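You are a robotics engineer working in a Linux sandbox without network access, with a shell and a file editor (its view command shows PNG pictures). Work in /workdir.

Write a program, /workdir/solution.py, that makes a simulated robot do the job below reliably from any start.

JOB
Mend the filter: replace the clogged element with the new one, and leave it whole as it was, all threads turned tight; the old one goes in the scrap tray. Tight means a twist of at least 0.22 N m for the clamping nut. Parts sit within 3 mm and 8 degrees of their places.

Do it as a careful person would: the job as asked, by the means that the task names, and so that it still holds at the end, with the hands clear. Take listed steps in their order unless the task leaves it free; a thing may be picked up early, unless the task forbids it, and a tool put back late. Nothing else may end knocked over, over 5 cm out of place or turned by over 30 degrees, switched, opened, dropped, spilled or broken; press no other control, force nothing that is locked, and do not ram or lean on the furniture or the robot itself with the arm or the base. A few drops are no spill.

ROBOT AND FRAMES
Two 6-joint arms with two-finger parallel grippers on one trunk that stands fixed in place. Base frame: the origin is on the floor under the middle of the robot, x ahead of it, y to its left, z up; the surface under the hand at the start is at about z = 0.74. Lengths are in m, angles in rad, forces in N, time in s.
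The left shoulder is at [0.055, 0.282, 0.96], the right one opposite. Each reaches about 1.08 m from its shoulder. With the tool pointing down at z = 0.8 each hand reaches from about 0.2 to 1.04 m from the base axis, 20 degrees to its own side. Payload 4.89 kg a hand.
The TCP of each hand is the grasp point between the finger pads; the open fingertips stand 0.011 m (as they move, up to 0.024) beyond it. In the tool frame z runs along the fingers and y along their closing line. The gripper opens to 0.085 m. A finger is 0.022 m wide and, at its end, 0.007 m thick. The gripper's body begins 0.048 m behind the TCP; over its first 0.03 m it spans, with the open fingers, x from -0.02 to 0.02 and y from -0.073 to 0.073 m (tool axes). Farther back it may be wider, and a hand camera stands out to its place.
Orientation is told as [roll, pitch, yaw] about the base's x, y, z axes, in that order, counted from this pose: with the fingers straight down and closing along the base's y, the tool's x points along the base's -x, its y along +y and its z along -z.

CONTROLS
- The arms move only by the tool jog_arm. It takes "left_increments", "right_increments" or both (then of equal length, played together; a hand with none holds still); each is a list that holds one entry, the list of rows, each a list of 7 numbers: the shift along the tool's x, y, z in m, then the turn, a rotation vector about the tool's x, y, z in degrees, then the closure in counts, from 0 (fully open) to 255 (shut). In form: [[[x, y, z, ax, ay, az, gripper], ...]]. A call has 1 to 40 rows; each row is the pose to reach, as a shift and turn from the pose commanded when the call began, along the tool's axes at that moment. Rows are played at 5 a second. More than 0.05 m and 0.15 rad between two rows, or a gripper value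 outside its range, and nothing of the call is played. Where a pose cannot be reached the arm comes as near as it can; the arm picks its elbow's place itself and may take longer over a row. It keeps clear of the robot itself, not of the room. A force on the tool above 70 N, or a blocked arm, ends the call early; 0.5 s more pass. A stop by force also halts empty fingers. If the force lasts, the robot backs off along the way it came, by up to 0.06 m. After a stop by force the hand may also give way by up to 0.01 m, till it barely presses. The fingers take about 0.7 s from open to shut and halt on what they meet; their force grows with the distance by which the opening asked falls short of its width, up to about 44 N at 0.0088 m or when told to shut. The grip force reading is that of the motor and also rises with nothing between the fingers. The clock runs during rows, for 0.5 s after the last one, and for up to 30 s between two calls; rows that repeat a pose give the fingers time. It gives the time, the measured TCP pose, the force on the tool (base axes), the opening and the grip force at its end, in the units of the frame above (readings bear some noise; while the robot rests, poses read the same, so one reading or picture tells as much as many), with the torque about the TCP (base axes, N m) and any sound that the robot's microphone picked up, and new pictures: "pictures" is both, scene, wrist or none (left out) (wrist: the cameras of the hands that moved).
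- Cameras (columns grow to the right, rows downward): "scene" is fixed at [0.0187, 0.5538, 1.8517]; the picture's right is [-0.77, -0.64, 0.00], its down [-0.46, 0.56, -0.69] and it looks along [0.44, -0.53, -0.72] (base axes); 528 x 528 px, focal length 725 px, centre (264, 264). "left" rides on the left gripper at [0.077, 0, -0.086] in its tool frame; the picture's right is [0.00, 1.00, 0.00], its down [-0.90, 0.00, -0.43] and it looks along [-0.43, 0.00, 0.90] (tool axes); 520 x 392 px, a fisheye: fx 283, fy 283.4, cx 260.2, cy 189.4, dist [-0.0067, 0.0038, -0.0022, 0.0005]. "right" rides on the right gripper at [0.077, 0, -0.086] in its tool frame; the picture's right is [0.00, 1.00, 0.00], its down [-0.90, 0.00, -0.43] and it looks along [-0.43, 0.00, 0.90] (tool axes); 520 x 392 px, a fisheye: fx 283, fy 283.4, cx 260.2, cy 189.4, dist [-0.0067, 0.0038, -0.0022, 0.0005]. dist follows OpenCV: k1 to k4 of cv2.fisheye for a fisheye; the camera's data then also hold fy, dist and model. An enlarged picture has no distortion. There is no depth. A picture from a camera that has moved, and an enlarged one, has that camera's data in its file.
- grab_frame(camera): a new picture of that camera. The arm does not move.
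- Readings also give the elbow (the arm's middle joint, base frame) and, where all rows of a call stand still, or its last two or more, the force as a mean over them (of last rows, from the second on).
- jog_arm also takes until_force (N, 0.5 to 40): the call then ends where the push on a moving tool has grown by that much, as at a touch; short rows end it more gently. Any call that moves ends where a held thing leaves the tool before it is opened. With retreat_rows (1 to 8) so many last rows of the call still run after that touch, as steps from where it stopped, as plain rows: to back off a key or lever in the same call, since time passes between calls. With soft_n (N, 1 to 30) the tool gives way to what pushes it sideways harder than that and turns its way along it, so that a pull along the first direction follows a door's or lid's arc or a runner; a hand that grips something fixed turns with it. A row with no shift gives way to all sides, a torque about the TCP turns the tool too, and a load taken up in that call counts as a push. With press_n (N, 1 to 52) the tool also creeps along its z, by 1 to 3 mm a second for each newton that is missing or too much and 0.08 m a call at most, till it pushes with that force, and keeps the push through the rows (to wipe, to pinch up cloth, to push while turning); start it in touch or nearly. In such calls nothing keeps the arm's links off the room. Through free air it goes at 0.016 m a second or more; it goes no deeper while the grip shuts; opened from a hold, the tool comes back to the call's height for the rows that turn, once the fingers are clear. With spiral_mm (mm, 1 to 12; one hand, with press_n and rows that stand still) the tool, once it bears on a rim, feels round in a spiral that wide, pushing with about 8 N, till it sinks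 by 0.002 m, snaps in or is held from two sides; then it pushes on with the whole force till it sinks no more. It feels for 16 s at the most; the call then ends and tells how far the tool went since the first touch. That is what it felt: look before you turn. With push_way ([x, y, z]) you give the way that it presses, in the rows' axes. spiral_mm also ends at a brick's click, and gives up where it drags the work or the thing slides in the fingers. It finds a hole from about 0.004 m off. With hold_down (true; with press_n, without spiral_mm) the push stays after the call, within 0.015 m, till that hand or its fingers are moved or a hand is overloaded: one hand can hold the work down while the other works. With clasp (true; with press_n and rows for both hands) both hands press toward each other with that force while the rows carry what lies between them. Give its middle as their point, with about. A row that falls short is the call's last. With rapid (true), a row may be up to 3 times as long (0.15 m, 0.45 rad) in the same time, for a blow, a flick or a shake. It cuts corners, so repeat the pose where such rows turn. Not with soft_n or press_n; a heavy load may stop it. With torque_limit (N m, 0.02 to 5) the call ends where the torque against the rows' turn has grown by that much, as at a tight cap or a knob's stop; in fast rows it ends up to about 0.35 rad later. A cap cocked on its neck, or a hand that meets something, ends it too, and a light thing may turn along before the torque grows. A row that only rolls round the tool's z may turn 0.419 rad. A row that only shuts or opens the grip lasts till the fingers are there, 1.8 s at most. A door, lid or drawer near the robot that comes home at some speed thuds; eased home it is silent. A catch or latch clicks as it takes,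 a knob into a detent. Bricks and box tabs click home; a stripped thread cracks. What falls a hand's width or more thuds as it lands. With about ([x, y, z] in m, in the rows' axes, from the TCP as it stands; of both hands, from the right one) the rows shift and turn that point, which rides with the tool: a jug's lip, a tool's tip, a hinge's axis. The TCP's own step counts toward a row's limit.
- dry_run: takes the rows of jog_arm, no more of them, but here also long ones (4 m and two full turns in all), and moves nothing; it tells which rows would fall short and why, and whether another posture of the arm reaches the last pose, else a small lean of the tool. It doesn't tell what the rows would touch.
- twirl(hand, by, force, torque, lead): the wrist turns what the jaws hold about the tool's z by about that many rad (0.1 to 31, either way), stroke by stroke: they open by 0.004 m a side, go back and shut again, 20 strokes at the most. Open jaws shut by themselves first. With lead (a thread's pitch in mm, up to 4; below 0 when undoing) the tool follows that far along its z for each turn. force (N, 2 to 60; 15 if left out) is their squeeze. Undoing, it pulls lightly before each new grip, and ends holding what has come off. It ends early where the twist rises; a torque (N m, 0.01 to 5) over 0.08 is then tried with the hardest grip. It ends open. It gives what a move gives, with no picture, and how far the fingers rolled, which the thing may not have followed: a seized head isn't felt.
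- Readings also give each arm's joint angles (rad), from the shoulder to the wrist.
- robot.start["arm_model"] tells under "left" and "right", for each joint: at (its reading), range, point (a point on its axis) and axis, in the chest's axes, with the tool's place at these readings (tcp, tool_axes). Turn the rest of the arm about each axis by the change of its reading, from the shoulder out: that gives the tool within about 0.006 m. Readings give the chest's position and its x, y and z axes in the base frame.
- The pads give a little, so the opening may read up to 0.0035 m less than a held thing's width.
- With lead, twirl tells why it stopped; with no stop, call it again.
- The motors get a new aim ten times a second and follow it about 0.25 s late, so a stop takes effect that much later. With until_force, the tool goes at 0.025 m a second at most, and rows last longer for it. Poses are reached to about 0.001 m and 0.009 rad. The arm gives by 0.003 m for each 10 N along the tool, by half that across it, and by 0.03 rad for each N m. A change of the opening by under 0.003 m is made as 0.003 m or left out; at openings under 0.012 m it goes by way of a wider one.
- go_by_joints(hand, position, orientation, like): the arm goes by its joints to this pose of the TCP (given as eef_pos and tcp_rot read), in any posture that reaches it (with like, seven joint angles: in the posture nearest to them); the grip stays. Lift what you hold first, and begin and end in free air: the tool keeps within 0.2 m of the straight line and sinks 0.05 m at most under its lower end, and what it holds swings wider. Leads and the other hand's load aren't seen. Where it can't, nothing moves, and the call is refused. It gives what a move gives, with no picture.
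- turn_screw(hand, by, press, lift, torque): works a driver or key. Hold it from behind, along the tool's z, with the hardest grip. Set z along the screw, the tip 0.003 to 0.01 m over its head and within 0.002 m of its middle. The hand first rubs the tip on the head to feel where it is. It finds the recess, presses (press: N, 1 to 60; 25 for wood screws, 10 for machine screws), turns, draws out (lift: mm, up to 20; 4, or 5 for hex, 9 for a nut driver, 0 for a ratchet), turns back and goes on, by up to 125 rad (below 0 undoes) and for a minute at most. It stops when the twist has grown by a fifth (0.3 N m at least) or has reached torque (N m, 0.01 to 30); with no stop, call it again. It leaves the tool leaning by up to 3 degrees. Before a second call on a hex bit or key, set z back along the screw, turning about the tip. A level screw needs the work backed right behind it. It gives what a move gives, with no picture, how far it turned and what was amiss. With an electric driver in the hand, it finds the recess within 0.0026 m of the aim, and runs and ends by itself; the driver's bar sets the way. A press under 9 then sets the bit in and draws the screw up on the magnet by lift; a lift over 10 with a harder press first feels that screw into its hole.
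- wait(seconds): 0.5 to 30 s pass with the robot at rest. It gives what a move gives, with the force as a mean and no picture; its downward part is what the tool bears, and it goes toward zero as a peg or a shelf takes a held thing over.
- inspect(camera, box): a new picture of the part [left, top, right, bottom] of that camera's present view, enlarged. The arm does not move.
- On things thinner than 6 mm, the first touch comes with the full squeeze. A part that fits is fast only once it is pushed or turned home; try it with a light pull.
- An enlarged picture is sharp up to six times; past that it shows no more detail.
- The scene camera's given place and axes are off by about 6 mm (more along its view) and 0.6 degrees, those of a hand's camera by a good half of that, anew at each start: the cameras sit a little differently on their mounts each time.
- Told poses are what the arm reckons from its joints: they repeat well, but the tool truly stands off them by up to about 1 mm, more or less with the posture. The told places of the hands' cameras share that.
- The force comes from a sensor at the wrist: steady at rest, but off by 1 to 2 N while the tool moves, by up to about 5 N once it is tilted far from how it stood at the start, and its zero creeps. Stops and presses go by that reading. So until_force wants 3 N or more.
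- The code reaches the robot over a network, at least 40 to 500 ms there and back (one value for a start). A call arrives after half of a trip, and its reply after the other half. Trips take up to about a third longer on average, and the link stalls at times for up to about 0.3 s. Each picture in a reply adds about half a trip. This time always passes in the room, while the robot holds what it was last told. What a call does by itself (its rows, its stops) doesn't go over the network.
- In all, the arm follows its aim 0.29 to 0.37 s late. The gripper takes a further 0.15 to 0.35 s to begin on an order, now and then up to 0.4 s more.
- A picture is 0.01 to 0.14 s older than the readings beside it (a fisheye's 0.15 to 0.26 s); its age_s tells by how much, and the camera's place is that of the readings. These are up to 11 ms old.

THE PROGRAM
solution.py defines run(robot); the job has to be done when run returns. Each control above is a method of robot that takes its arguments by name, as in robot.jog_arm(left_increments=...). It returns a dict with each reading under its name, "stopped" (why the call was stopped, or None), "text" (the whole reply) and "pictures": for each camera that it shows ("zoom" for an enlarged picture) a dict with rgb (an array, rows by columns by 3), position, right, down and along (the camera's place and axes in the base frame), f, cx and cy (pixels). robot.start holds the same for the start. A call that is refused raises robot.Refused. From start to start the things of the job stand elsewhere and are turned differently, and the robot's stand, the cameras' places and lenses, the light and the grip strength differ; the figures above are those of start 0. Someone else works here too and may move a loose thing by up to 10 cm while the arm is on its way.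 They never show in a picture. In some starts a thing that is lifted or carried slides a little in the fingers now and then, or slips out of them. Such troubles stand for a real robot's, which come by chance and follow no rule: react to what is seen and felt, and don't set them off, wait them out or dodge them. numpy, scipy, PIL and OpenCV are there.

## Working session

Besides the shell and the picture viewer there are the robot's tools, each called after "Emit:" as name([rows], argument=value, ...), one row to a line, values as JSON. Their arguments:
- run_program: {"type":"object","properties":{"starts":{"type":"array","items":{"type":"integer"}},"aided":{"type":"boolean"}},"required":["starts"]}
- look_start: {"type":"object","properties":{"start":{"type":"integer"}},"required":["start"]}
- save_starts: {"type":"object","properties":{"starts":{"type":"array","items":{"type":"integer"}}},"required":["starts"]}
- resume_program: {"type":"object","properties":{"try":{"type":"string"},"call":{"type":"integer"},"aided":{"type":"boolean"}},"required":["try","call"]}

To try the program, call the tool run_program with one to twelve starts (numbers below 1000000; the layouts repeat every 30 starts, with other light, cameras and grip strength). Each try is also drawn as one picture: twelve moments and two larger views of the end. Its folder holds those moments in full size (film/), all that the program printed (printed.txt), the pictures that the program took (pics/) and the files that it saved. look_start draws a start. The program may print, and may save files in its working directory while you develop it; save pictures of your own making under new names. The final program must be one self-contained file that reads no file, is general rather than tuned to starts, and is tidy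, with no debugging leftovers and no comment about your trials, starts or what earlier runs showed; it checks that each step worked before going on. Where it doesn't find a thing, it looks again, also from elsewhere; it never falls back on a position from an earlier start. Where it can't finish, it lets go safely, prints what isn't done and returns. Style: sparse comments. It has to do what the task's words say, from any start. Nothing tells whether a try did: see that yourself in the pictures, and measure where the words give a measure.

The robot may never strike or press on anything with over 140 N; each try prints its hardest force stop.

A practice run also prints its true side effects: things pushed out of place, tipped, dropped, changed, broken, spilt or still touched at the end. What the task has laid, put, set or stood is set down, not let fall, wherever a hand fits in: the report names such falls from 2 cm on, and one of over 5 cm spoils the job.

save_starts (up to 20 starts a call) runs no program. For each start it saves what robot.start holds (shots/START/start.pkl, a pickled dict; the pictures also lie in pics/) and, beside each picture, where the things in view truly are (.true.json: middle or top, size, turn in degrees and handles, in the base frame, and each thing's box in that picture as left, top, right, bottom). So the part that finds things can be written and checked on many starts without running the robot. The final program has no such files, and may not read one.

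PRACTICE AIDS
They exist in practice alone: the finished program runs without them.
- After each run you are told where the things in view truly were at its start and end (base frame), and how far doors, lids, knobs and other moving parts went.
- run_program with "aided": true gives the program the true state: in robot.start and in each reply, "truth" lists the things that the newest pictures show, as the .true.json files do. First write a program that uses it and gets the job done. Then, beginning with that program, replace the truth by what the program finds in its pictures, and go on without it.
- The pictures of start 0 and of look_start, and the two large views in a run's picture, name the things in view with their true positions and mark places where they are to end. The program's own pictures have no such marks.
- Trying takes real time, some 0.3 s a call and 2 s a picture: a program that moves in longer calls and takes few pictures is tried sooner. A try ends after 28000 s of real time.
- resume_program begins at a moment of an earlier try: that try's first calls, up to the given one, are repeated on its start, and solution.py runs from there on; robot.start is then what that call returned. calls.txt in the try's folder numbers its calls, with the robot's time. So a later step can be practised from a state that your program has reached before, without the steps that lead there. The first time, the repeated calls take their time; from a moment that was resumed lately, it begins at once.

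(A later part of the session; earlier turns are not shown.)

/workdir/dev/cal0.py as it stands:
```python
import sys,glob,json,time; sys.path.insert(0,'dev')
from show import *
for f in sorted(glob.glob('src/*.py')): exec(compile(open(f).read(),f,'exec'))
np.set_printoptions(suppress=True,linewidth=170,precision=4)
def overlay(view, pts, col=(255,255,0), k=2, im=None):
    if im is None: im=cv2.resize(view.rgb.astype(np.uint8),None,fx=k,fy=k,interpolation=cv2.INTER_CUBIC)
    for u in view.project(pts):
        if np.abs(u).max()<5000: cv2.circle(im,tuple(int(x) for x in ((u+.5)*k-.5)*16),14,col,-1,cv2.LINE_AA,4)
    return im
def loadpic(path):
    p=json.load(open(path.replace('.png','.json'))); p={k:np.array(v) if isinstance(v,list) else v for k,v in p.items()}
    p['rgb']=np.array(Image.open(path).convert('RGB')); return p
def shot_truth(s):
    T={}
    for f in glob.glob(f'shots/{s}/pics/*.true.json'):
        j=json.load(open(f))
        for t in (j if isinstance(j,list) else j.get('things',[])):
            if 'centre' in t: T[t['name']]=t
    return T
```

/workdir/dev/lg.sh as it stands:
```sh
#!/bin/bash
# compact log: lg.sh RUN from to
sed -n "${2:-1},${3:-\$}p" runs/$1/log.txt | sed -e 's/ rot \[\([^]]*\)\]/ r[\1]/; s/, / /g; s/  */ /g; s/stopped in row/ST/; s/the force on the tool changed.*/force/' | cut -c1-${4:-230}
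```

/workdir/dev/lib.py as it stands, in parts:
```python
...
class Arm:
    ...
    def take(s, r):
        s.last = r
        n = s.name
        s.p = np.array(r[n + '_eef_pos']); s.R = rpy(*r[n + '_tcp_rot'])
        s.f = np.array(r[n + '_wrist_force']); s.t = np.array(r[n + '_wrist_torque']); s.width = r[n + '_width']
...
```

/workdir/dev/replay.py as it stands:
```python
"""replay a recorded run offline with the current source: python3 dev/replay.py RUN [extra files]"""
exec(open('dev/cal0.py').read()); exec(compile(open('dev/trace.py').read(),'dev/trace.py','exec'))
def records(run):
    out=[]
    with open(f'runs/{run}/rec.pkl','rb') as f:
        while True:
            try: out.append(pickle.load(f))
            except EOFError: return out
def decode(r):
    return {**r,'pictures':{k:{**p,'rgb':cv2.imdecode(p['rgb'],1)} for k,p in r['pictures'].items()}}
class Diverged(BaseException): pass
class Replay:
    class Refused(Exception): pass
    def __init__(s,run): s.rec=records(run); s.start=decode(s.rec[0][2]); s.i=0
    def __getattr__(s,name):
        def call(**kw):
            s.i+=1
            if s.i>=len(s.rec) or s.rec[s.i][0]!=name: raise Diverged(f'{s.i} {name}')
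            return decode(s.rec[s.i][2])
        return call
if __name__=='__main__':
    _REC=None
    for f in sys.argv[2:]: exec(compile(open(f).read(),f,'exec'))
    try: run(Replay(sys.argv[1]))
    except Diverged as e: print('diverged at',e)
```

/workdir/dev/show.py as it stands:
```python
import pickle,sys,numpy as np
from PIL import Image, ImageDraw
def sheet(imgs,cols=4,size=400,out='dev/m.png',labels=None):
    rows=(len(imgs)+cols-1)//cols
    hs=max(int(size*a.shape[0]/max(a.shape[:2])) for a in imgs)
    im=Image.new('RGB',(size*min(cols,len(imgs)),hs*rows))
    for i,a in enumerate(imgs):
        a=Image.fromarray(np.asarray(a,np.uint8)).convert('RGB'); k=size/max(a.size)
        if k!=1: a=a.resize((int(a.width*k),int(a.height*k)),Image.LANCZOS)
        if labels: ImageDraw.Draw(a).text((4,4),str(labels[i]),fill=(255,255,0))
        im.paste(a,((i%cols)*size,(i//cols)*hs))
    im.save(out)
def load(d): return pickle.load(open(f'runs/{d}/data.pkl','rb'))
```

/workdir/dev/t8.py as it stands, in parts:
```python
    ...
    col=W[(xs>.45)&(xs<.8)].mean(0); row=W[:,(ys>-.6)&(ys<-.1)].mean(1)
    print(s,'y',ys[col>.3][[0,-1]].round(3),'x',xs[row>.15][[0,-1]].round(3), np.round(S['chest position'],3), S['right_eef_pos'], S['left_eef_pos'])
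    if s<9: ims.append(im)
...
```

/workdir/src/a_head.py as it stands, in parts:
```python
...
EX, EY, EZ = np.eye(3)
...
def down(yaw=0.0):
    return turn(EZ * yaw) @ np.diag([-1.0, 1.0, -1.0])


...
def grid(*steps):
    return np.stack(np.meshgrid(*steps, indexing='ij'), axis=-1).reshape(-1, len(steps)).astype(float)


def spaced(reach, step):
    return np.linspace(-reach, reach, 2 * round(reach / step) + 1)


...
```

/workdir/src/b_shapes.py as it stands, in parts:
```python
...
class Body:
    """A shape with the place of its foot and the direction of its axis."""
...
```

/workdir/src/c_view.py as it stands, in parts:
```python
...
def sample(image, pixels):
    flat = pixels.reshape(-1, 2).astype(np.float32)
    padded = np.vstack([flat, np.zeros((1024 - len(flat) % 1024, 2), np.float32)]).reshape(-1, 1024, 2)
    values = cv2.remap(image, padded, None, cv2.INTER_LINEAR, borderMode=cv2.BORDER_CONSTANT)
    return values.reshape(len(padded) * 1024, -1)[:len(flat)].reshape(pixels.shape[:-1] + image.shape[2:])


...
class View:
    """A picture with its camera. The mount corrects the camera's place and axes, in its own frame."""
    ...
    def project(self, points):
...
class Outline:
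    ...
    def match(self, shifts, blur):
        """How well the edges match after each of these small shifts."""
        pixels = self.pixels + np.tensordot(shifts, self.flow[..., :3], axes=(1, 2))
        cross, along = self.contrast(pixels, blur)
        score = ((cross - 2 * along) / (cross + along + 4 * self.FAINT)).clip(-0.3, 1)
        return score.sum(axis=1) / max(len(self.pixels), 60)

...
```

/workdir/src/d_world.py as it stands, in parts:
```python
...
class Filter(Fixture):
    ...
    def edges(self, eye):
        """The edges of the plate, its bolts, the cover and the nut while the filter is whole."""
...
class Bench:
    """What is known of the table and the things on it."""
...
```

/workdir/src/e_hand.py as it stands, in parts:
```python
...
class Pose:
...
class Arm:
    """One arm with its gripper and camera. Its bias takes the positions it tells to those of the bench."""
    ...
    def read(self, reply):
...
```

```bash
cd /workdir && dev/lg.sh 022_start23; echo; grep -v '^ *[0-9]' runs/022_start29/log.txt | sed 's/  */ /g' | cut -c1-230
```

```text
 > survey [ 0.7444 -0.0129 0.74 ] -0.05 [ 0.78 -0.2473 0.74 ] 0.02 [0.9129 0.1 0.74 ] -0.07 [5.2s]
 1 13.6 jog_ r n=7 g=0 p [0.4204 -0.3202 1.12] r[0.0 0.002 0.0] F [-0.1 0.3 0.1] T [-0.04 -0.02 -0.02] w 0.0851 
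 2 16.4 jog_ l n=10 g=0 p [0.4203 0.4199 1.1197] r[0.0 0.0 0.0] F [0.0 -0.1 0.2] T [0.01 -0.01 0.01] w 0.0851 

 > survey [0.5958 0.0327 0.74 ] 0.02 [ 0.6286 -0.2042 0.74 ] 0.00 [ 0.7327 -0.0285 0.74 ] 0.15 [6.4s]
 > calibrate mount [-1.7 -0.5 2.7] [0.19 0.73 0.32] o [0.595 0.0398 0.74 ] score 0.76 [1.1s]
 > gauge left [0.595 0.0398 0.7402] [1.4s]
 > calibrate mount [ 0.7 -0.8 6.6] [0.3 0.08 0.03] o [0.595 0.0407 0.7402] score 0.76 [1.1s]
 > gauge right [0.595 0.0407 0.7397] [1.4s]
=== find new element None
 < examine [0.58 0.0568 0.7562]
 > fit new element mid=[0.5949 0.0546 0.7589] ax=[0.999 0.004 0.046] e=0.25 c=0.34 | mid=[0.5925 0.0575 0.7721] ax=[0.996 0.048 0.079] e=0.25 c=0.35 TRUE [0.655, 0.182, 0.772] tilt 0 yaw -55.0 [5.9s]
 > fit new element mid=[0.5935 0.0591 0.7802] ax=[ 0.98 -0.003 0.197] e=0.27 c=0.35 | mid=[0.5982 0.0569 0.7701] ax=[-0.97 0.064 0.234] e=0.21 c=0.32 TRUE [0.655, 0.182, 0.772] tilt 0 yaw -55.0 [14.2s]
 < examine [0.577 0.0058 0.7562]
 > fit new element mid=[ 0.5759 -0.0123 0.7503] ax=[-0.998 -0.001 0.064] e=0.35 c=0.06 | mid=[ 0.5759 -0.0123 0.7503] ax=[-0.998 -0.001 0.064] e=0.35 c=0.06 TRUE [0.655, 0.182, 0.772] tilt 0 yaw -55.0 [4.8s]
 > fit new element mid=[ 0.5981 -0.0096 0.7764] ax=[0.952 0.002 0.306] e=0.34 c=0.03 | mid=[ 0.5981 -0.0096 0.7764] ax=[0.952 0.002 0.306] e=0.34 c=0.03 TRUE [0.655, 0.182, 0.772] tilt 0 yaw -55.0 [15.9s]
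 < examine [0.649 0.1828 0.7562]
 > fit new element mid=[0.6551 0.1817 0.7712] ax=[0. 0.003 1. ] e=0.65 c=0.98 | mid=[0.6558 0.187 0.7523] ax=[0.128 0.99 0.057] e=0.15 c=0.26 TRUE [0.655, 0.182, 0.772] tilt 0 yaw -55.0 [2.0s]
 > find new element mid=[0.6551 0.1817 0.7713] ax=[-0. 0.002 1. ] [44.0s]
=== bring clamping nut park
 > grasp right p=[0.595 0.0398 0.9127] z=[-0. 0. -1.] x=[-1. 0. 0.] open=0.061 [0.2s]
 > fit clamping nut mid=[0.5944 0.0399 0.8983] ax=[ 0.01 -0.001 1. ] e=0.57 c=0.80 TRUE [0.595, 0.04, 0.897] tilt 0 yaw -90.0 [0.1s]
 > is_bare [ 0.445 -0.0002 0.7402] True [0.0s]
 < held mid=[0. 0. 0.015] ax=[-0.01 -0.001 -1. ]
 > fit clamping nut mid=[0.4445 0.0003 0.782 ] ax=[-0.006 -0. 1. ] e=0.43 c=0.37 | mid=[ 0.4415 -0.0005 0.7849] ax=[ 0.031 -0.001 1. ] e=0.36 c=0.35 TRUE [0.445, 0.0, 0.782] tilt 0 yaw 104.0 [0.2s]
 > see_held clamping nut tool: mid=[-0.0004 0.0007 0.0158] ax=[ 0.001 0.002 -1. ] world: mid=[0.4445 0.0003 0.782 ] ax=[-0.006 -0. 1. ] TRUE [0.445, 0.0, 0.782] tilt 0 yaw 104.0 [0.2s]
 > fit clamping nut mid=[ 0.4449 -0.0007 0.7524] ax=[-0.002 -0.002 1. ] e=0.47 c=0.30 TRUE [0.445, -0.001, 0.752] tilt 0 yaw 99.0 [0.1s]
=== bring sealing washer park
 > grasp right p=[0.595 0.0398 0.9017] z=[-0. 0. -1.] x=[-1. 0. 0.] open=0.045 [0.2s]
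 > fit sealing washer mid=[0.5946 0.0399 0.8811] ax=[-0.005 0. 1. ] e=0.67 c=0.08 TRUE [0.595, 0.04, 0.88] tilt 0 yaw -90.0 [0.1s]
=== find sealing washer [0.595 0.0398 0.8807]
 > fit sealing washer mid=[0.5951 0.0399 0.88 ] ax=[-0.029 -0.002 1. ] e=0.65 c=0.73 | mid=[0.5951 0.0399 0.88 ] ax=[-0.029 -0.002 1. ] e=0.65 c=0.73 TRUE [0.595, 0.04, 0.88] tilt 0 yaw -90.0 [0.5s]
 > find sealing washer mid=[0.5953 0.0399 0.88 ] ax=[0. 0. 1.] [0.6s]
```

```bash
cd /workdir && for s in 0 27; do n=$(grep -n 'bring sealing washer put_on' runs/022_start$s/log.txt | cut -d: -f1); m=$(grep -n 'bring clamping nut put_on' runs/022_start$s/log.txt | cut -d: -f1); echo "=== $s"; dev/lg.sh 022_start$s $((n+8)) $m 215 | sed 's/T \[[^]]*\]//' | head -48; done
```

```text
=== 0
 178 547.3 jog_ r n=2 g=120 p [0.3441 -0.0294 0.7932] r[0.001 -0.007 -0.002] F [-0.6 -0.3 0.1]  w 0.0448 
 179 548.5 jog_ r n=2 g=120 p [0.3432 -0.0298 0.7929] r[0.001 -0.007 -0.002] F [-0.4 0.0 0.1]  w 0.0448 
 180 550.5 jog_ r n=6 g=120 {'until_force': 6} p [0.343 -0.0301 0.7644] r[0.001 -0.007 -0.002] F [-0.1 -0.7 0.5]  w 0.0448 
 181 552.3 jog_ r n=3 g=255 p [0.343 -0.0301 0.7644] r[0.001 -0.007 -0.002] F [0.2 -0.9 0.4]  w 0.0229 
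 182 554.4 jog_ r n=2 g=255 {'until_force': 20} p [0.3436 -0.0295 0.7945] r[0.001 -0.007 -0.002] F [-0.7 -0.2 -0.6]  w 0.0229 
 183 557.8 jog_ r n=13 g=255 p [0.5945 -0.0105 0.9514] r[0.0 0.0 -0.001] F [-0.5 -0.3 -0.2]  w 0.0229 
 < held mid=[0. 0. 0.0214] ax=[ 0.003 -0.001 -1. ]
 184 inspect r {'box': [209 188 314 293]} 
 > fit sealing washer mid=[ 0.5967 -0.01 0.9294] ax=[-0.014 -0.001 1. ] e=0.58 c=0.00 | mid=[ 0.5962 -0.01 0.9303] ax=[ 0.055 -0. 0.998] e=0.42 c=0.00 TRUE [0.595 -0.01 0.932] tilt 0 yaw -89.0 [0.1s]
 > see_held sealing washer tool: mid=[-0.0014 0.0001 0.0219] ax=[ 0.015 -0.001 -1. ] world: mid=[ 0.5967 -0.01 0.9294] ax=[-0.015 -0.001 1. ] TRUE [0.595 -0.01 0.932] tilt 0 yaw -89.0 [0.2s]
 185 559.5 jog_ r n=2 g=255 p [0.593 -0.0103 0.9368] r[0.002 0.012 -0.002] F [-0.3 -0.2 0.2]  w 0.0229 
 186 560.8 jog_ r n=2 g=255 p [0.5938 -0.0095 0.9366] r[-0.004 0.019 -0.002] F [0.3 -0.2 0.2]  w 0.0229 
 187 562.0 jog_ r n=2 g=255 p [0.5938 -0.0106 0.9372] r[0.002 0.01 -0.002] F [-0.2 0.1 -0.4]  w 0.0229 
 188 563.2 jog_ r n=2 g=255 p [0.5932 -0.01 0.937] r[-0.003 0.019 -0.002] F [-0.1 0.2 -0.4]  w 0.0229 
 189 564.4 jog_ r n=2 g=255 p [0.5942 -0.0099 0.9369] r[-0.003 0.017 -0.002] F [-0.3 -0.2 -0.4]  w 0.0229 
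 190 567.6 jog_ r n=11 g=255 {'until_force': 6} p [0.5942 -0.0099 0.9004] r[0.002 0.012 -0.002] F [-0.5 -0.6 0.9]  w 0.0229 ST 11 (right hand): force
 191 569.6 jog_ r n=3 g=126 p [0.5942 -0.0099 0.9003] r[0.002 0.012 -0.002] F [-0.4 -0.7 0.0]  w 0.0428 
 192 571.0 jog_ r n=3 g=126 p [0.5944 -0.0099 0.9278] r[0.002 0.012 -0.002] F [0.2 -0.4 -0.5]  w 0.0428 
 193 inspect r {'box': [208 161 313 266]} 
 > fit sealing washer mid=[ 0.5948 -0.0095 0.88 ] ax=[-0.004 -0.001 1. ] e=0.67 c=0.07 TRUE [0.595 -0.01 0.88] tilt 0 yaw -89.0 [0.1s]
=== SETBACK the sealing washer is not on its seat
=== find sealing washer [ 0.5956 -0.0096 0.8799]
 194 573.0 jog_ r n=4 g=0 p [0.5947 -0.0103 0.9604] r[0.002 -0.003 -0.002] F [-0.3 0.1 -0.5]  w 0.0851 
 195 inspect r {'box': [170 98 352 280]} 
 196 577.0 jog_ r n=14 g=0 p [0.5948 -0.0102 0.9605] r[-0.002 0.0 1.3] F [0.0 -1.0 -0.6]  w 0.0851 
 197 inspect r {'box': [170 99 352 280]} 
 > fit sealing washer mid=[ 0.5952 -0.0094 0.8795] ax=[-0.016 0.004 1. ] e=0.69 c=0.79 | mid=[ 0.5952 -0.0094 0.8795] ax=[-0.016 0.004 1. ] e=0.69 c=0.79 TRUE [0.595 -0.01 0.88] tilt 0 yaw -89.0 [0.3s]
 > find sealing washer mid=[ 0.5953 -0.0094 0.8795] ax=[0. 0. 1.] [0.4s]
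 > grasp right p=[ 0.5953 -0.0094 0.9005] z=[-0. 0. -1.] x=[-1. 0. 0.] open=0.045 [0.2s]
 198 582.3 jog_ r n=14 g=120 p [0.5944 -0.0098 0.929] r[0.0 -0.002 0.002] F [-0.2 -0.3 -0.1]  w 0.0452 
 199 inspect r {'box': [209 158 313 262]} 
 > fit sealing washer mid=[ 0.5949 -0.0098 0.8799] ax=[-0.003 -0. 1. ] e=0.66 c=0.10 TRUE [0.595 -0.01 0.88] tilt 0 yaw -89.0 [0.1s]
 200 583.9 jog_ r n=2 g=120 p [0.5945 -0.0099 0.9291] r[0.0 -0.002 0.003] F [0.0 -0.4 -0.2]  w 0.0452 
 201 585.1 jog_ r n=2 g=120 p [0.5936 -0.0108 0.9301] r[0.0 -0.004 0.003] F [-0.2 -0.4 -0.9]  w 0.0452 
 202 586.3 jog_ r n=2 g=120 p [0.5945 -0.0099 0.9298] r[0.005 0.002 0.004] F [-0.6 -0.4 -0.2]  w 0.0452 
 203 587.5 jog_ r n=2 g=120 p [0.5938 -0.0106 0.9297] r[-0.007 0.005 0.003] F [0.1 -0.3 -0.1]  w 0.0452 
 204 588.8 jog_ r n=2 g=120 p [0.5944 -0.0099 0.9287] r[0.0 -0.002 0.003] F [0.1 0.3 -0.3]  w 0.0452 
 205 590.8 jog_ r n=6 g=120 {'until_force': 6} p [0.5945 -0.0099 0.9008] r[0.0 -0.002 0.003] F [-0.3 -0.1 -0.1]  w 0.0452 
 206 592.8 jog_ r n=3 g=255 p [0.5945 -0.0099 0.901] r[0.0 -0.002 0.003] F [-0.2 -0.1 -0.1]  w 0.0229 
 207 595.4 jog_ r n=3 g=255 {'until_force': 20} p [0.5945 -0.01 0.9458] r[0.0 -0.002 0.003] F [-0.6 -0.3 -0.1]  w 0.0229 
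 208 597.1 jog_ r n=4 g=255 p [0.5942 -0.0102 0.9506] r[0.0 -0.002 0.003] F [-0.3 -0.3 -0.4]  w 0.0229 
 < held mid=[-0. 0. 0.021] ax=[ 0.003 -0. -1. ]
 209 inspect r {'box': [208 188 314 294]} 
 > fit sealing washer mid=[ 0.5962 -0.01 0.9277] ax=[-0.021 -0. 1. ] e=0.56 c=0.01 | mid=[ 0.5958 -0.0099 0.9285] ax=[0.052 0.006 0.999] e=0.42 c=0.01 TRUE [0.594 -0.01 0.93] tilt 0 yaw -89.0 [0.1s]
 > see_held sealing washer tool: mid=[-0.0012 -0.0002 0.0228] ax=[ 0.02 -0. -1. ] world: mid=[ 0.5962 -0.01 0.9277] ax=[-0.022 -0. 1. ] TRUE [0.594 -0.01 0.93] tilt 0 yaw -89.0 [0.2s]
 210 598.8 jog_ r n=2 g=255 p [0.5941 -0.01 0.9377] r[0.002 0.023 0.002] F [-0.4 -0.5 0.3]  w 0.0229 
 211 601.9 jog_ r n=11 g=255 {'until_force': 6} p [0.5945 -0.0102 0.9009] r[0.002 0.021 0.004] F [0.7 -0.1 0.5]  w 0.0229 ST 11 (right hand): force
 212 603.8 jog_ r n=3 g=126 p [0.594 -0.0092 0.9011] r[0.002 0.021 0.004] F [0.2 0.1 0.3]  w 0.0428 
=== 27
 176 546.4 jog_ r n=2 g=255 {'until_force': 20} p [0.3428 -0.1193 0.7953] r[0.002 -0.003 -0.002] F [0.6 0.3 -1.0]  w 0.0229 
 177 549.8 jog_ r n=13 g=255 p [0.5949 -0.0591 0.9519] r[-0.002 0.002 -0.001] F [0.9 0.3 -0.7]  w 0.0229 
 < held mid=[0. 0. 0.0215] ax=[ 0.002 0. -1. ]
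 178 inspect r {'box': [205 189 309 293]} 
 > fit sealing washer mid=[ 0.5929 -0.0601 0.9346] ax=[ 0.092 -0.001 0.996] e=0.41 c=0.05 | mid=[ 0.5928 -0.0601 0.9349] ax=[ 0.121 -0.002 0.993] e=0.39 c=0.05 TRUE [0.595 -0.059 0.931] tilt 1 yaw -82.0 [0.1s]
 > see_held sealing washer tool: mid=[0.0019 0.0003 0.0172] ax=[-0.086 -0.004 -0.996] world: mid=[ 0.5931 -0.0601 0.9344] ax=[ 0.088 -0.002 0.996] TRUE [0.595 -0.059 0.931] tilt 1 yaw -82.0 [0.2s]
 179 551.2 jog_ r n=2 g=255 p [0.5949 -0.059 0.9328] r[-0.003 -0.084 -0.002] F [1.0 1.0 -0.9]  w 0.0226 
 180 552.4 jog_ r n=2 g=255 p [0.5956 -0.0601 0.9328] r[-0.003 -0.084 -0.002] F [1.2 0.9 -0.6]  w 0.0226 
 181 553.5 jog_ r n=2 g=255 p [0.596 -0.0585 0.9328] r[-0.003 -0.084 -0.002] F [1.3 0.2 -0.5]  w 0.0226 
 182 554.7 jog_ r n=2 g=255 p [0.595 -0.0591 0.9326] r[-0.011 -0.087 0.0] F [1.2 0.3 -0.6]  w 0.0226 
 183 555.9 jog_ r n=2 g=255 p [0.5956 -0.06 0.9326] r[0.002 -0.091 -0.002] F [1.2 0.2 -0.7]  w 0.0226 
 184 557.4 jog_ r n=11 g=255 {'until_force': 6} p [0.5957 -0.0601 0.9242] r[0.002 -0.091 -0.002] F [1.4 0.4 0.1]  w 0.0226 ST 5 (right hand): force
 185 563.6 jog_ r n=2 g=255 {'press_n': 8 'spiral_mm': 3 'push_way': [0.08950909172751569 -0.0003699072386575192 0.9959859364804055]} p [0.5933 -0.0601 0.9008] r[0.0 -0.084 -0.001] F [0.5 1.1 0.9] T [-0.15 0.1 -0.01
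 186 564.8 jog_ r n=3 g=255 {'until_force': 6} p [0.5933 -0.0601 0.9008] r[0.0 -0.084 -0.001] F [0.8 1.2 1.0]  w 0.0226 ST 3 (right hand): force
 187 571.2 jog_ r n=2 g=255 {'press_n': 8 'spiral_mm': 3 'push_way': [0.08950909172751569 -0.0003699072386575192 0.9959859364804055]} p [0.5922 -0.0599 0.9012] r[-0.005 -0.096 -0.002] F [2.6 0.7 -0.3] T [-0.1 0.07 0
 188 572.4 jog_ r n=3 g=255 {'until_force': 6} p [0.5922 -0.06 0.9012] r[-0.004 -0.096 -0.002] F [1.2 0.8 0.2]  w 0.0226 ST 3 (right hand): force
 189 574.8 jog_ r n=3 g=255 {'until_force': 20} p [0.5921 -0.06 0.9424] r[-0.005 -0.096 -0.002] F [1.3 0.7 -0.7]  w 0.0226 
 190 576.4 jog_ r n=4 g=255 p [0.5968 -0.0592 0.9475] r[-0.005 -0.009 -0.002] F [0.6 0.3 -0.9]  w 0.0226 
 < held mid=[0.0019 0.0003 0.0172] ax=[-0.086 -0.004 -0.996]
 191 inspect r {'box': [204 189 312 297]} 
 > fit sealing washer mid=[ 0.5954 -0.0605 0.9311] ax=[ 0.076 -0.001 0.997] e=0.40 c=0.06 | mid=[ 0.5954 -0.0605 0.9311] ax=[ 0.077 -0.001 0.997] e=0.40 c=0.06 TRUE [0.597 -0.059 0.929] tilt 0 yaw -78.0 [0.1s]
 > see_held sealing washer tool: mid=[0.0016 0.0001 0.0161] ax=[-0.086 -0.006 -0.996] world: mid=[ 0.5954 -0.0605 0.9311] ax=[ 0.077 -0.002 0.997] TRUE [0.597 -0.059 0.929] tilt 0 yaw -78.0 [0.2s]
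 192 577.8 jog_ r n=2 g=255 p [0.5949 -0.0591 0.9314] r[-0.009 -0.087 -0.002] F [1.3 0.5 -0.5]  w 0.0226 
 193 578.9 jog_ r n=2 g=255 p [0.5952 -0.0586 0.9316] r[-0.009 -0.087 -0.002] F [1.0 0.5 -0.2]  w 0.0226 
 194 580.1 jog_ r n=2 g=255 p [0.5953 -0.0587 0.9317] r[-0.009 -0.087 -0.002] F [1.1 0.6 -0.1]  w 0.0226 
 195 581.8 jog_ r n=11 g=255 {'until_force': 6} p [0.5956 -0.0587 0.924] r[-0.009 -0.087 -0.002] F [0.8 0.9 -0.1]  w 0.0226 ST 5 (right hand): force
 196 587.8 jog_ r n=2 g=255 {'press_n': 8 'spiral_mm': 3 'push_way': [0.08537143175631212 0.001795017446466205 0.9963475781835596]} p [0.5935 -0.0602 0.9008] r[-0.003 -0.077 -0.002] F [1.0 1.0 0.6] T [-0.08 0.06 -0.
 197 589.0 jog_ r n=3 g=255 {'until_force': 6} p [0.5935 -0.0601 0.9008] r[-0.005 -0.078 0.0] F [1.0 0.8 0.6]  w 0.0226 ST 3 (right hand): force
 198 594.8 jog_ r n=2 g=255 {'press_n': 8 'spiral_mm': 3 'push_way': [0.08537143175631212 0.001795017446466205 0.9963475781835596]} p [0.5923 -0.0603 0.9011] r[0.002 -0.091 -0.002] F [2.0 1.6 0.3] T [-0.14 0.15 -0.0
 199 596.0 jog_ r n=3 g=255 {'until_force': 6} p [0.5924 -0.0603 0.901] r[0.002 -0.089 -0.002] F [1.2 1.2 0.7]  w 0.0226 ST 3 (right hand): force
 200 598.4 jog_ r n=3 g=255 {'until_force': 20} p [0.592 -0.0605 0.9416] r[0.002 -0.091 -0.002] F [0.8 0.9 -1.1]  w 0.0226 
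 201 600.0 jog_ r n=4 g=255 p [0.5964 -0.0597 0.947] r[0.0 -0.004 -0.001] F [0.9 0.1 -0.4]  w 0.0226 
 < held mid=[0.0016 0.0001 0.0161] ax=[-0.086 -0.006 -0.996]
 202 inspect r {'box': [203 190 312 299]} 
 > fit sealing washer mid=[ 0.5948 -0.0611 0.93 ] ax=[ 0.084 -0.008 0.996] e=0.42 c=0.05 | mid=[ 0.5948 -0.0611 0.9301] ax=[ 0.087 -0.008 0.996] e=0.42 c=0.05 TRUE [0.597 -0.06 0.928] tilt 0 yaw -78.0 [0.1s]
 > see_held sealing washer tool: mid=[ 0.0017 -0.0001 0.0166] ax=[-0.09 -0.008 -0.996] world: mid=[ 0.5948 -0.0611 0.9301] ax=[ 0.086 -0.008 0.996] TRUE [0.597 -0.06 0.928] tilt 0 yaw -78.0 [0.2s]
 203 601.4 jog_ r n=2 g=255 p [0.5955 -0.0593 0.9318] r[-0.005 -0.092 0.0] F [1.1 0.8 -0.2]  w 0.0226 
 204 602.9 jog_ r n=11 g=255 {'until_force': 6} p [0.5954 -0.0591 0.9239] r[-0.005 -0.091 0.0] F [0.6 1.0 0.6]  w 0.0226 ST 5 (right hand): force
 205 609.1 jog_ r n=2 g=255 {'press_n': 8 'spiral_mm': 3 'push_way': [0.0903498213162491 0.007668731089023431 0.9958805653046986]} p [0.5934 -0.0599 0.9007] r[0.0 -0.082 -0.002] F [0.3 1.1 0.6]  w
 206 610.3 jog_ r n=3 g=255 {'until_force': 6} p [0.5934 -0.0599 0.9007] r[0.0 -0.082 0.0] F [1.3 1.3 0.5]  w 0.0226 ST 3 (right hand): force
 207 616.2 jog_ r n=2 g=255 {'press_n': 8 'spiral_mm': 3 'push_way': [0.0903498213162491 0.007668731089023431 0.9958805653046986]} p [0.5925 -0.0603 0.9011] r[0.003 -0.092 0.0] F [2.6 1.8 0.0]  w 0
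 208 617.4 jog_ r n=3 g=255 {'until_force': 6} p [0.5926 -0.0603 0.901] r[0.003 -0.092 0.0] F [1.3 1.1 0.7]  w 0.0226 ST 3 (right hand): force
 209 619.8 jog_ r n=3 g=255 {'until_force': 20} p [0.5922 -0.0606 0.942] r[0.005 -0.092 0.0] F [1.2 1.1 -1.1]  w 0.0226 
 210 622.2 jog_ r n=8 g=255 p [0.4048 -0.1195 0.9288] r[0.012 0.0 0.0] F [0.8 0.8 -0.6]  w 0.0226 
 211 grab_frame r 
 > is_bare [ 0.3452 -0.1204 0.7397] True [0.0s]
 212 624.8 jog_ r n=8 g=255 p [0.3449 -0.1178 0.7945] r[0.004 -0.089 -0.094] F [1.5 0.7 -0.3]  w 0.0226 
 < held mid=[ 0.0017 -0.0001 0.0166] ax=[-0.09 -0.008 -0.996]
```

```bash
cd /workdir && cat > dev/harvest.py <<'E'
"""harvest.py RUN...: from recordings, collect every close-up with arm state, mount and truth -> dev/set/RUN.pkl"""
import re,os
exec(open('dev/replay.py').read().replace("__name__=='__main__'","0"))
os.makedirs('dev/set',exist_ok=True)
def harvest(run):
    rec=records(run); log=open(f'runs/{run}/log.txt').read().split('\n')
    cal=[l for l in log if '> calibrate' in l]; gau=[l for l in log if '> gauge' in l]
    if len(gau)<2: return
    nums=lambda s:[np.array(x.split(),float) for x in re.findall(r'\[([-0-9. e]+)\]',s)]
    mounts={}; org={}; last=None
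    for l in log:
        if '> calibrate' in l: last=nums(l)
        if '> gauge' in l:
            side=l.split()[2]; o=nums(l)[0]; org[side]=o
            err=o[2]-last[2][2]
            mounts[side]=np.r_[last[0]*1e-3+err*np.array([0,0.43,-0.90]),np.radians(last[1])]
    R=Replay(run); arms={s:Arm(R,s) for s in ('right','left')}; wood={}
    for s,a in arms.items():
        v=a.view_of(R.start['pictures'][s]); px=v.project(grid(np.arange(0.3,0.7,0.01),spaced(0.4,0.01),[.74]))
        wood[s]=np.median(sample(v.rgb,px[sample(v.open,px)>.99]),axis=0)
    ctx={}; step=''; 
    for i,l in enumerate(log):
        if l.startswith('==='): step=l
        m=re.match(r' *(\d+) (inspect|grab_frame)',l)
        if m: ctx[int(m[1])]=(step,log[i-1],log[i+1] if i+1<len(log) else '')
    out=[]; state={}
    for n,(name,kw,r) in enumerate(rec):
        if 'right_eef_pos' in r: state=r
        if name in('inspect','grab_frame'):
            s=kw['camera']; pic=r['pictures']['zoom' if name=='inspect' else s]
            out.append(dict(run=run,n=n,kind=name,side=s,pic=pic,mount=mounts[s],wood=wood[s],origin=org[s],pos=state[s+'_eef_pos'],rot=state[s+'_tcp_rot'],width=state[s+'_width'],truth=r.get('truth'),ctx=ctx.get(n)))
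    pickle.dump(out,open(f'dev/set/{run}.pkl','wb'))
if __name__=='__main__':
    for r in sys.argv[1:]: harvest(r.replace('runs/',''))
E
cat > dev/ds.py <<'E'
exec(open('dev/cal0.py').read())
TN={'clamping nut':'nut','sealing washer':'washer','filter cover':'cover','retainer':'retainer','clogged element':'old','new element':'new'}
def entries(pat='*'):
    for f in sorted(glob.glob(f'dev/set/{pat}.pkl')): yield from pickle.load(open(f,'rb'))
def view_of(e):
    v=View({**e['pic'],'rgb':cv2.imdecode(e['pic']['rgb'],1)},e['mount'],e['wood'])
    return v
def pose_of(e): return Pose(e['pos'],Rotation.from_euler('xyz',e['rot']).as_matrix()@down())
def truths(e):
    out={}
    for t in e['truth'] or []:
        for k,v in TN.items():
            if k in t['name'] and 'centre' in t and 'goal' not in t['name']: out[v]=t
    return out
def true_body(e,name):
    """upright parts only; shifted into the arm's own frame"""
    t=truths(e)[name]; T0=np.array([[.595,.645,.695,.745][np.abs(np.array([.595,.645,.695,.745])-e['origin'][0]).argmin()],[-.06,-.01,.04][np.abs(np.array([-.06,-.01,.04])-e['origin'][1]).argmin()],.74])
    sh=getattr(Bench(),name).shape
    return Body(sh,np.array(t['centre'])+e['origin']-T0-EZ*sh.height/2)
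E
python3 dev/harvest.py runs/022_start* runs/019_start1; du -sh dev/set; python3 - <<'E'
exec(open('dev/ds.py').read())
ims=[];lab=[]
for e in entries():
    if e['ctx'] and 'held' in e['ctx'][1] and 'washer put_on' in e['ctx'][0] and e['run'] not in lab:
        v=view_of(e); b=true_body(e,'washer')
        ims.append(overlay(v,b.edges(v.eye)[0],k=1) if len(ims)%2 else v.rgb); lab.append(e['run'])
sheet(ims,4,330,labels=lab)
E
```

```text
173M	dev/set
```

View /workdir/dev/m.png

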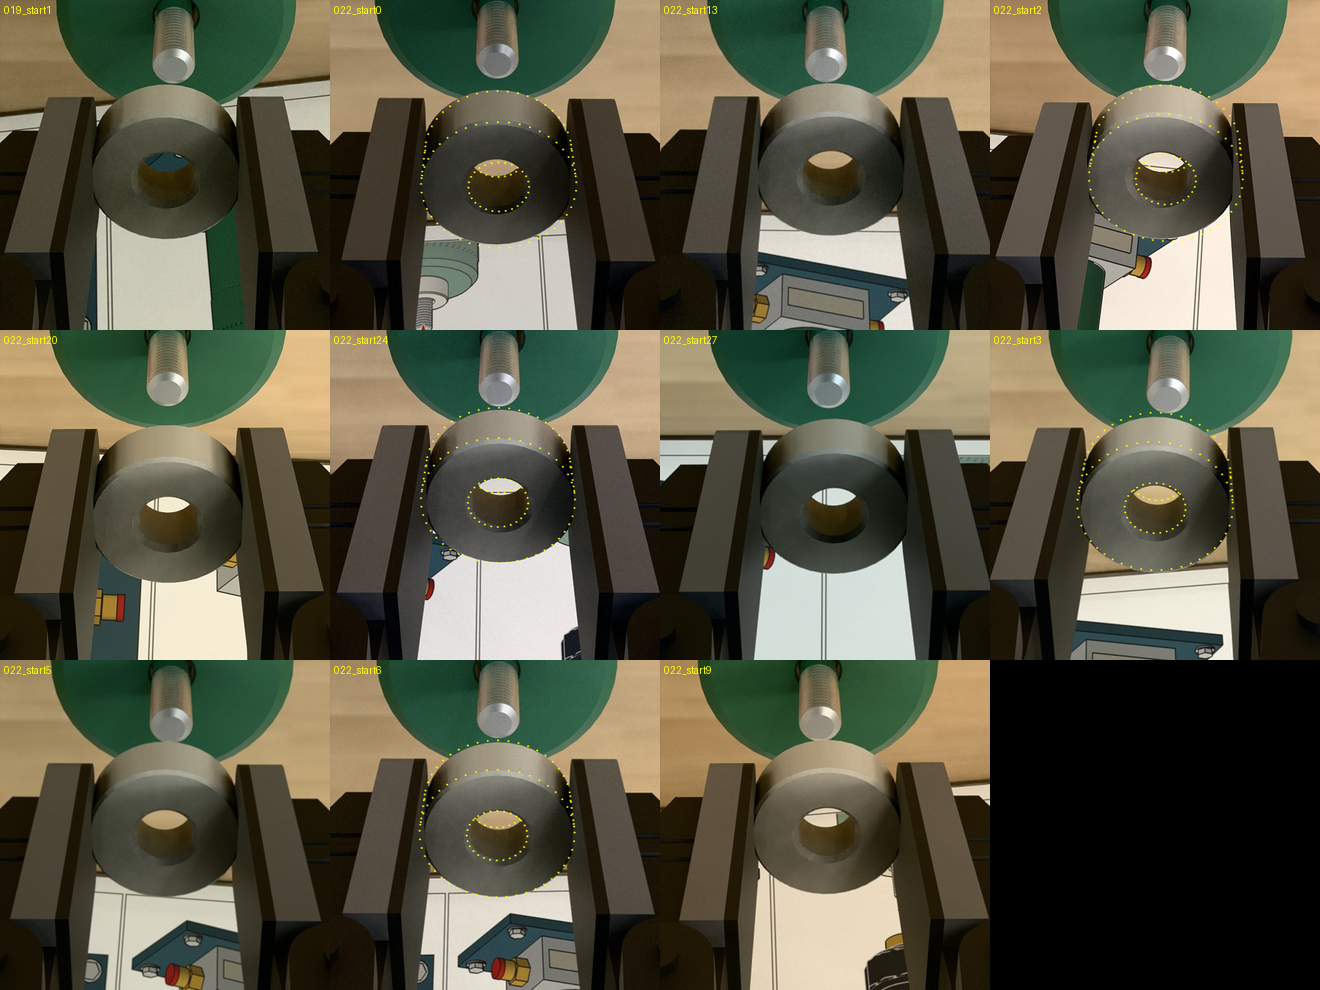

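```bash
cd /workdir && python3 - <<'E'
import re,glob,numpy as np
np.set_printoptions(suppress=True,linewidth=170,precision=1)
nums=lambda s:[np.array(x.replace(',',' ').split(),float) for x in re.findall(r'\[([-0-9., e]+)\]',s)]
D={}
for f in sorted(glob.glob('runs/022*/log.txt')):
    for l in open(f):
        if '< held' in l: pr=nums(l)
        if '> see_held' in l and 'TRUE' in l:
            n=nums(l); name=l.split('see_held ')[1].split(' tool')[0]
            true_slide=(n[4]-n[2])+ (n[0]-pr[0])*[-1,1,-1]
            D.setdefault(name,[]).append((f[14:-8],(n[2]-n[4])*1e3,true_slide*1e3,np.degrees(n[3][0]),l.split('tilt ')[1].split()[0]))
for k,v in D.items():
    E=np.array([x[1] for x in v]); S=np.array([x[2] for x in v])
    print(k,len(v),'fit err mean',E.mean(0),'sd',E.std(0),'| prior err mean',S.mean(0),'sd',S.std(0),'tilt %.1f+-%.1f'%(np.mean([x[3] for x in v]),np.std([x[3] for x in v])))
    for x in v:
        if np.abs(x[2]).max()>1.6 or int(x[4])>1: print('    ',x)
E
```

```text
clamping nut 21 fit err mean [-0.4 -0.1  0.4] sd [1.  0.7 0.8] | prior err mean [-0.2  0.2 -0.8] sd [1.  0.8 0.9] tilt 0.6+-0.7
     ('13', array([ 0.6, -1.2,  1.7]), array([-1.9,  1.9, -1.9]), np.float64(0.8594366926962348), '0')
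     ('20', array([ 1.1, -0.4, -0.9]), array([-1.7,  0.4,  0.4]), np.float64(-0.11459155902616465), '1')
     ('24', array([ 0.7, -0.3, -0.2]), array([-2.1,  0.4, -0.6]), np.float64(0.5729577951308232), '1')
     ('24', array([ 0.5, -0.1,  0. ]), array([-0.7,  0.2, -2.8]), np.float64(0.11459155902616465), '0')
     ('27', array([-0.4, -0.9,  0.5]), array([ 0.2,  1.4, -1.9]), np.float64(1.088619810748564), '1')
     ('3', array([-2.1,  0.9,  1. ]), array([ 0.4, -1.5,  0.2]), np.float64(2.2345354010102105), '2')
     ('6', array([0. , 1.5, 0.8]), array([-1.5, -1. , -1.9]), np.float64(0.6302535746439055), '0')
     ('9', array([-0.8, -0.3,  0.8]), array([ 1.2,  0.4, -2.2]), np.float64(0.40107045659157625), '0')
sealing washer 25 fit err mean [ 0.5 -0.4 -0.6] sd [1.5 0.6 1.9] | prior err mean [0.  0.5 0.3] sd [1.1 0.7 1.5] tilt 0.5+-2.4
     ('0', array([ 1.7,  0. , -2.6]), array([-0.3,  0.1,  2.1]), np.float64(-0.8594366926962348), '0')
     ('13', array([ 2.2, -1.2, -1.4]), array([-0.5,  1.7, -0.1]), np.float64(-0.5729577951308232), '1')
     ('20', array([ 2.1,  0.5, -2.6]), array([-1.8,  0.1,  5.7]), np.float64(-1.3178029288008934), '1')
     ('27', array([-1.6, -1.5,  2.1]), array([ 1.9,  1.3, -1. ]), np.float64(4.411775022507339), '0')
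     ('27', array([-2.2, -1.1,  2.1]), array([ 2.1,  0.9, -2.6]), np.float64(4.927437038125079), '0')
     ('27', array([-2.3, -1. ,  3.1]), array([ 2.3,  1.2, -2.6]), np.float64(-0.2864788975654116), '4')
     ('3', array([ 1.3,  0. , -2. ]), array([-0.3, -0.9,  2.1]), np.float64(-1.088619810748564), '0')
     ('6', array([ 2.1,  1. , -1.5]), array([-1.7, -0.6,  0.9]), np.float64(-0.9740282517223996), '0')
cover 20 fit err mean [ 0.5 -0.2 -0.4] sd [0.5 0.6 0.5] | prior err mean [-0.4  0.3  0.4] sd [0.8 0.8 0.5] tilt -0.0+-0.2
     ('13', array([ 1.1, -1. ,  0.8]), array([-0.7,  1.7, -0.6]), np.float64(-0.2864788975654116), '0')
     ('20', array([ 1.2,  0.5, -0.2]), array([-2. , -0.1,  0.9]), np.float64(0.11459155902616465), '0')
     ('20', array([ 1.3, -0.1, -0.5]), array([-2.2,  0.1,  0.7]), np.float64(-0.0), '0')
retainer 20 fit err mean [ 0.8 -0.1 -0.9] sd [0.6 0.4 0.6] | prior err mean [-0.6  0.3  0.9] sd [0.8 0.7 0.8] tilt 0.3+-1.1
     ('0', array([ 1.3, -0.2, -1.7]), array([-2. ,  0.2,  1.9]), np.float64(2.8647889756541165), '1')
     ('13', array([ 1.6, -0.8,  0.2]), array([-1.3,  1.7, -0.6]), np.float64(-0.34377467707849396), '0')
     ('13', array([ 1.9, -0.6, -0.1]), array([-2.,  1., -0.]), np.float64(-0.2291831180523293), '1')
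     ('27', array([ 1.2, -0.3, -1.8]), array([-0.7,  0.9,  1.7]), np.float64(-0.34377467707849396), '0')
     ('3', array([ 0.4, -0.1, -2. ]), array([-0.2, -0.7,  2.6]), np.float64(-0.6875493541569879), '1')
     ('5', array([ 0.3, -0.3, -1. ]), array([-0.2,  0.1,  1.6]), np.float64(0.057295779513082325), '1')
     ('6', array([ 1.3,  0.6, -0.8]), array([-2. , -0.3,  1. ]), np.float64(2.9220847551671985), '1')
clogged element 10 fit err mean [ 0.3 -0.3 -0.5] sd [0.6 0.5 0.3] | prior err mean [0.  0.3 0. ] sd [0.7 0.7 0.5] tilt 0.1+-0.2
new element 10 fit err mean [ 0.3 -0.  -0.2] sd [0.6 0.4 0.7] | prior err mean [-0.3  0.1 -1.2] sd [0.8 0.6 3.8] tilt -0.3+-0.4
     ('0', array([ 0.7, -0.3, -1.4]), array([-1.7,  0.2,  0.5]), np.float64(0.057295779513082325), '1')
     ('27', array([ 0.9, -0.2, -1.1]), array([  0.2,  -0.4, -12.4]), np.float64(-1.4896902673401404), '1')
```

```bash
cd /workdir && python3 - <<'E'
exec(open('dev/ds.py').read())
ims=[];lab=[]
E=[e for e in entries('022_start24') if e['kind']=='inspect']
for key,name in (('washer put_on','washer'),('retainer put_on','retainer'),('nut put_on','nut')):
    for e in E:
        if e['ctx'] and key in e['ctx'][0] and name in truths(e):
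            if 'held' in e['ctx'][1] or not any(l==key for l in lab):
                v=view_of(e); ims.append(v.rgb); lab.append(key)
print(v.rgb.shape)
sheet([ims[i] for i in (0,2,4,1,3,5)],3,520)
E
```

```text
(520, 520, 3)
```

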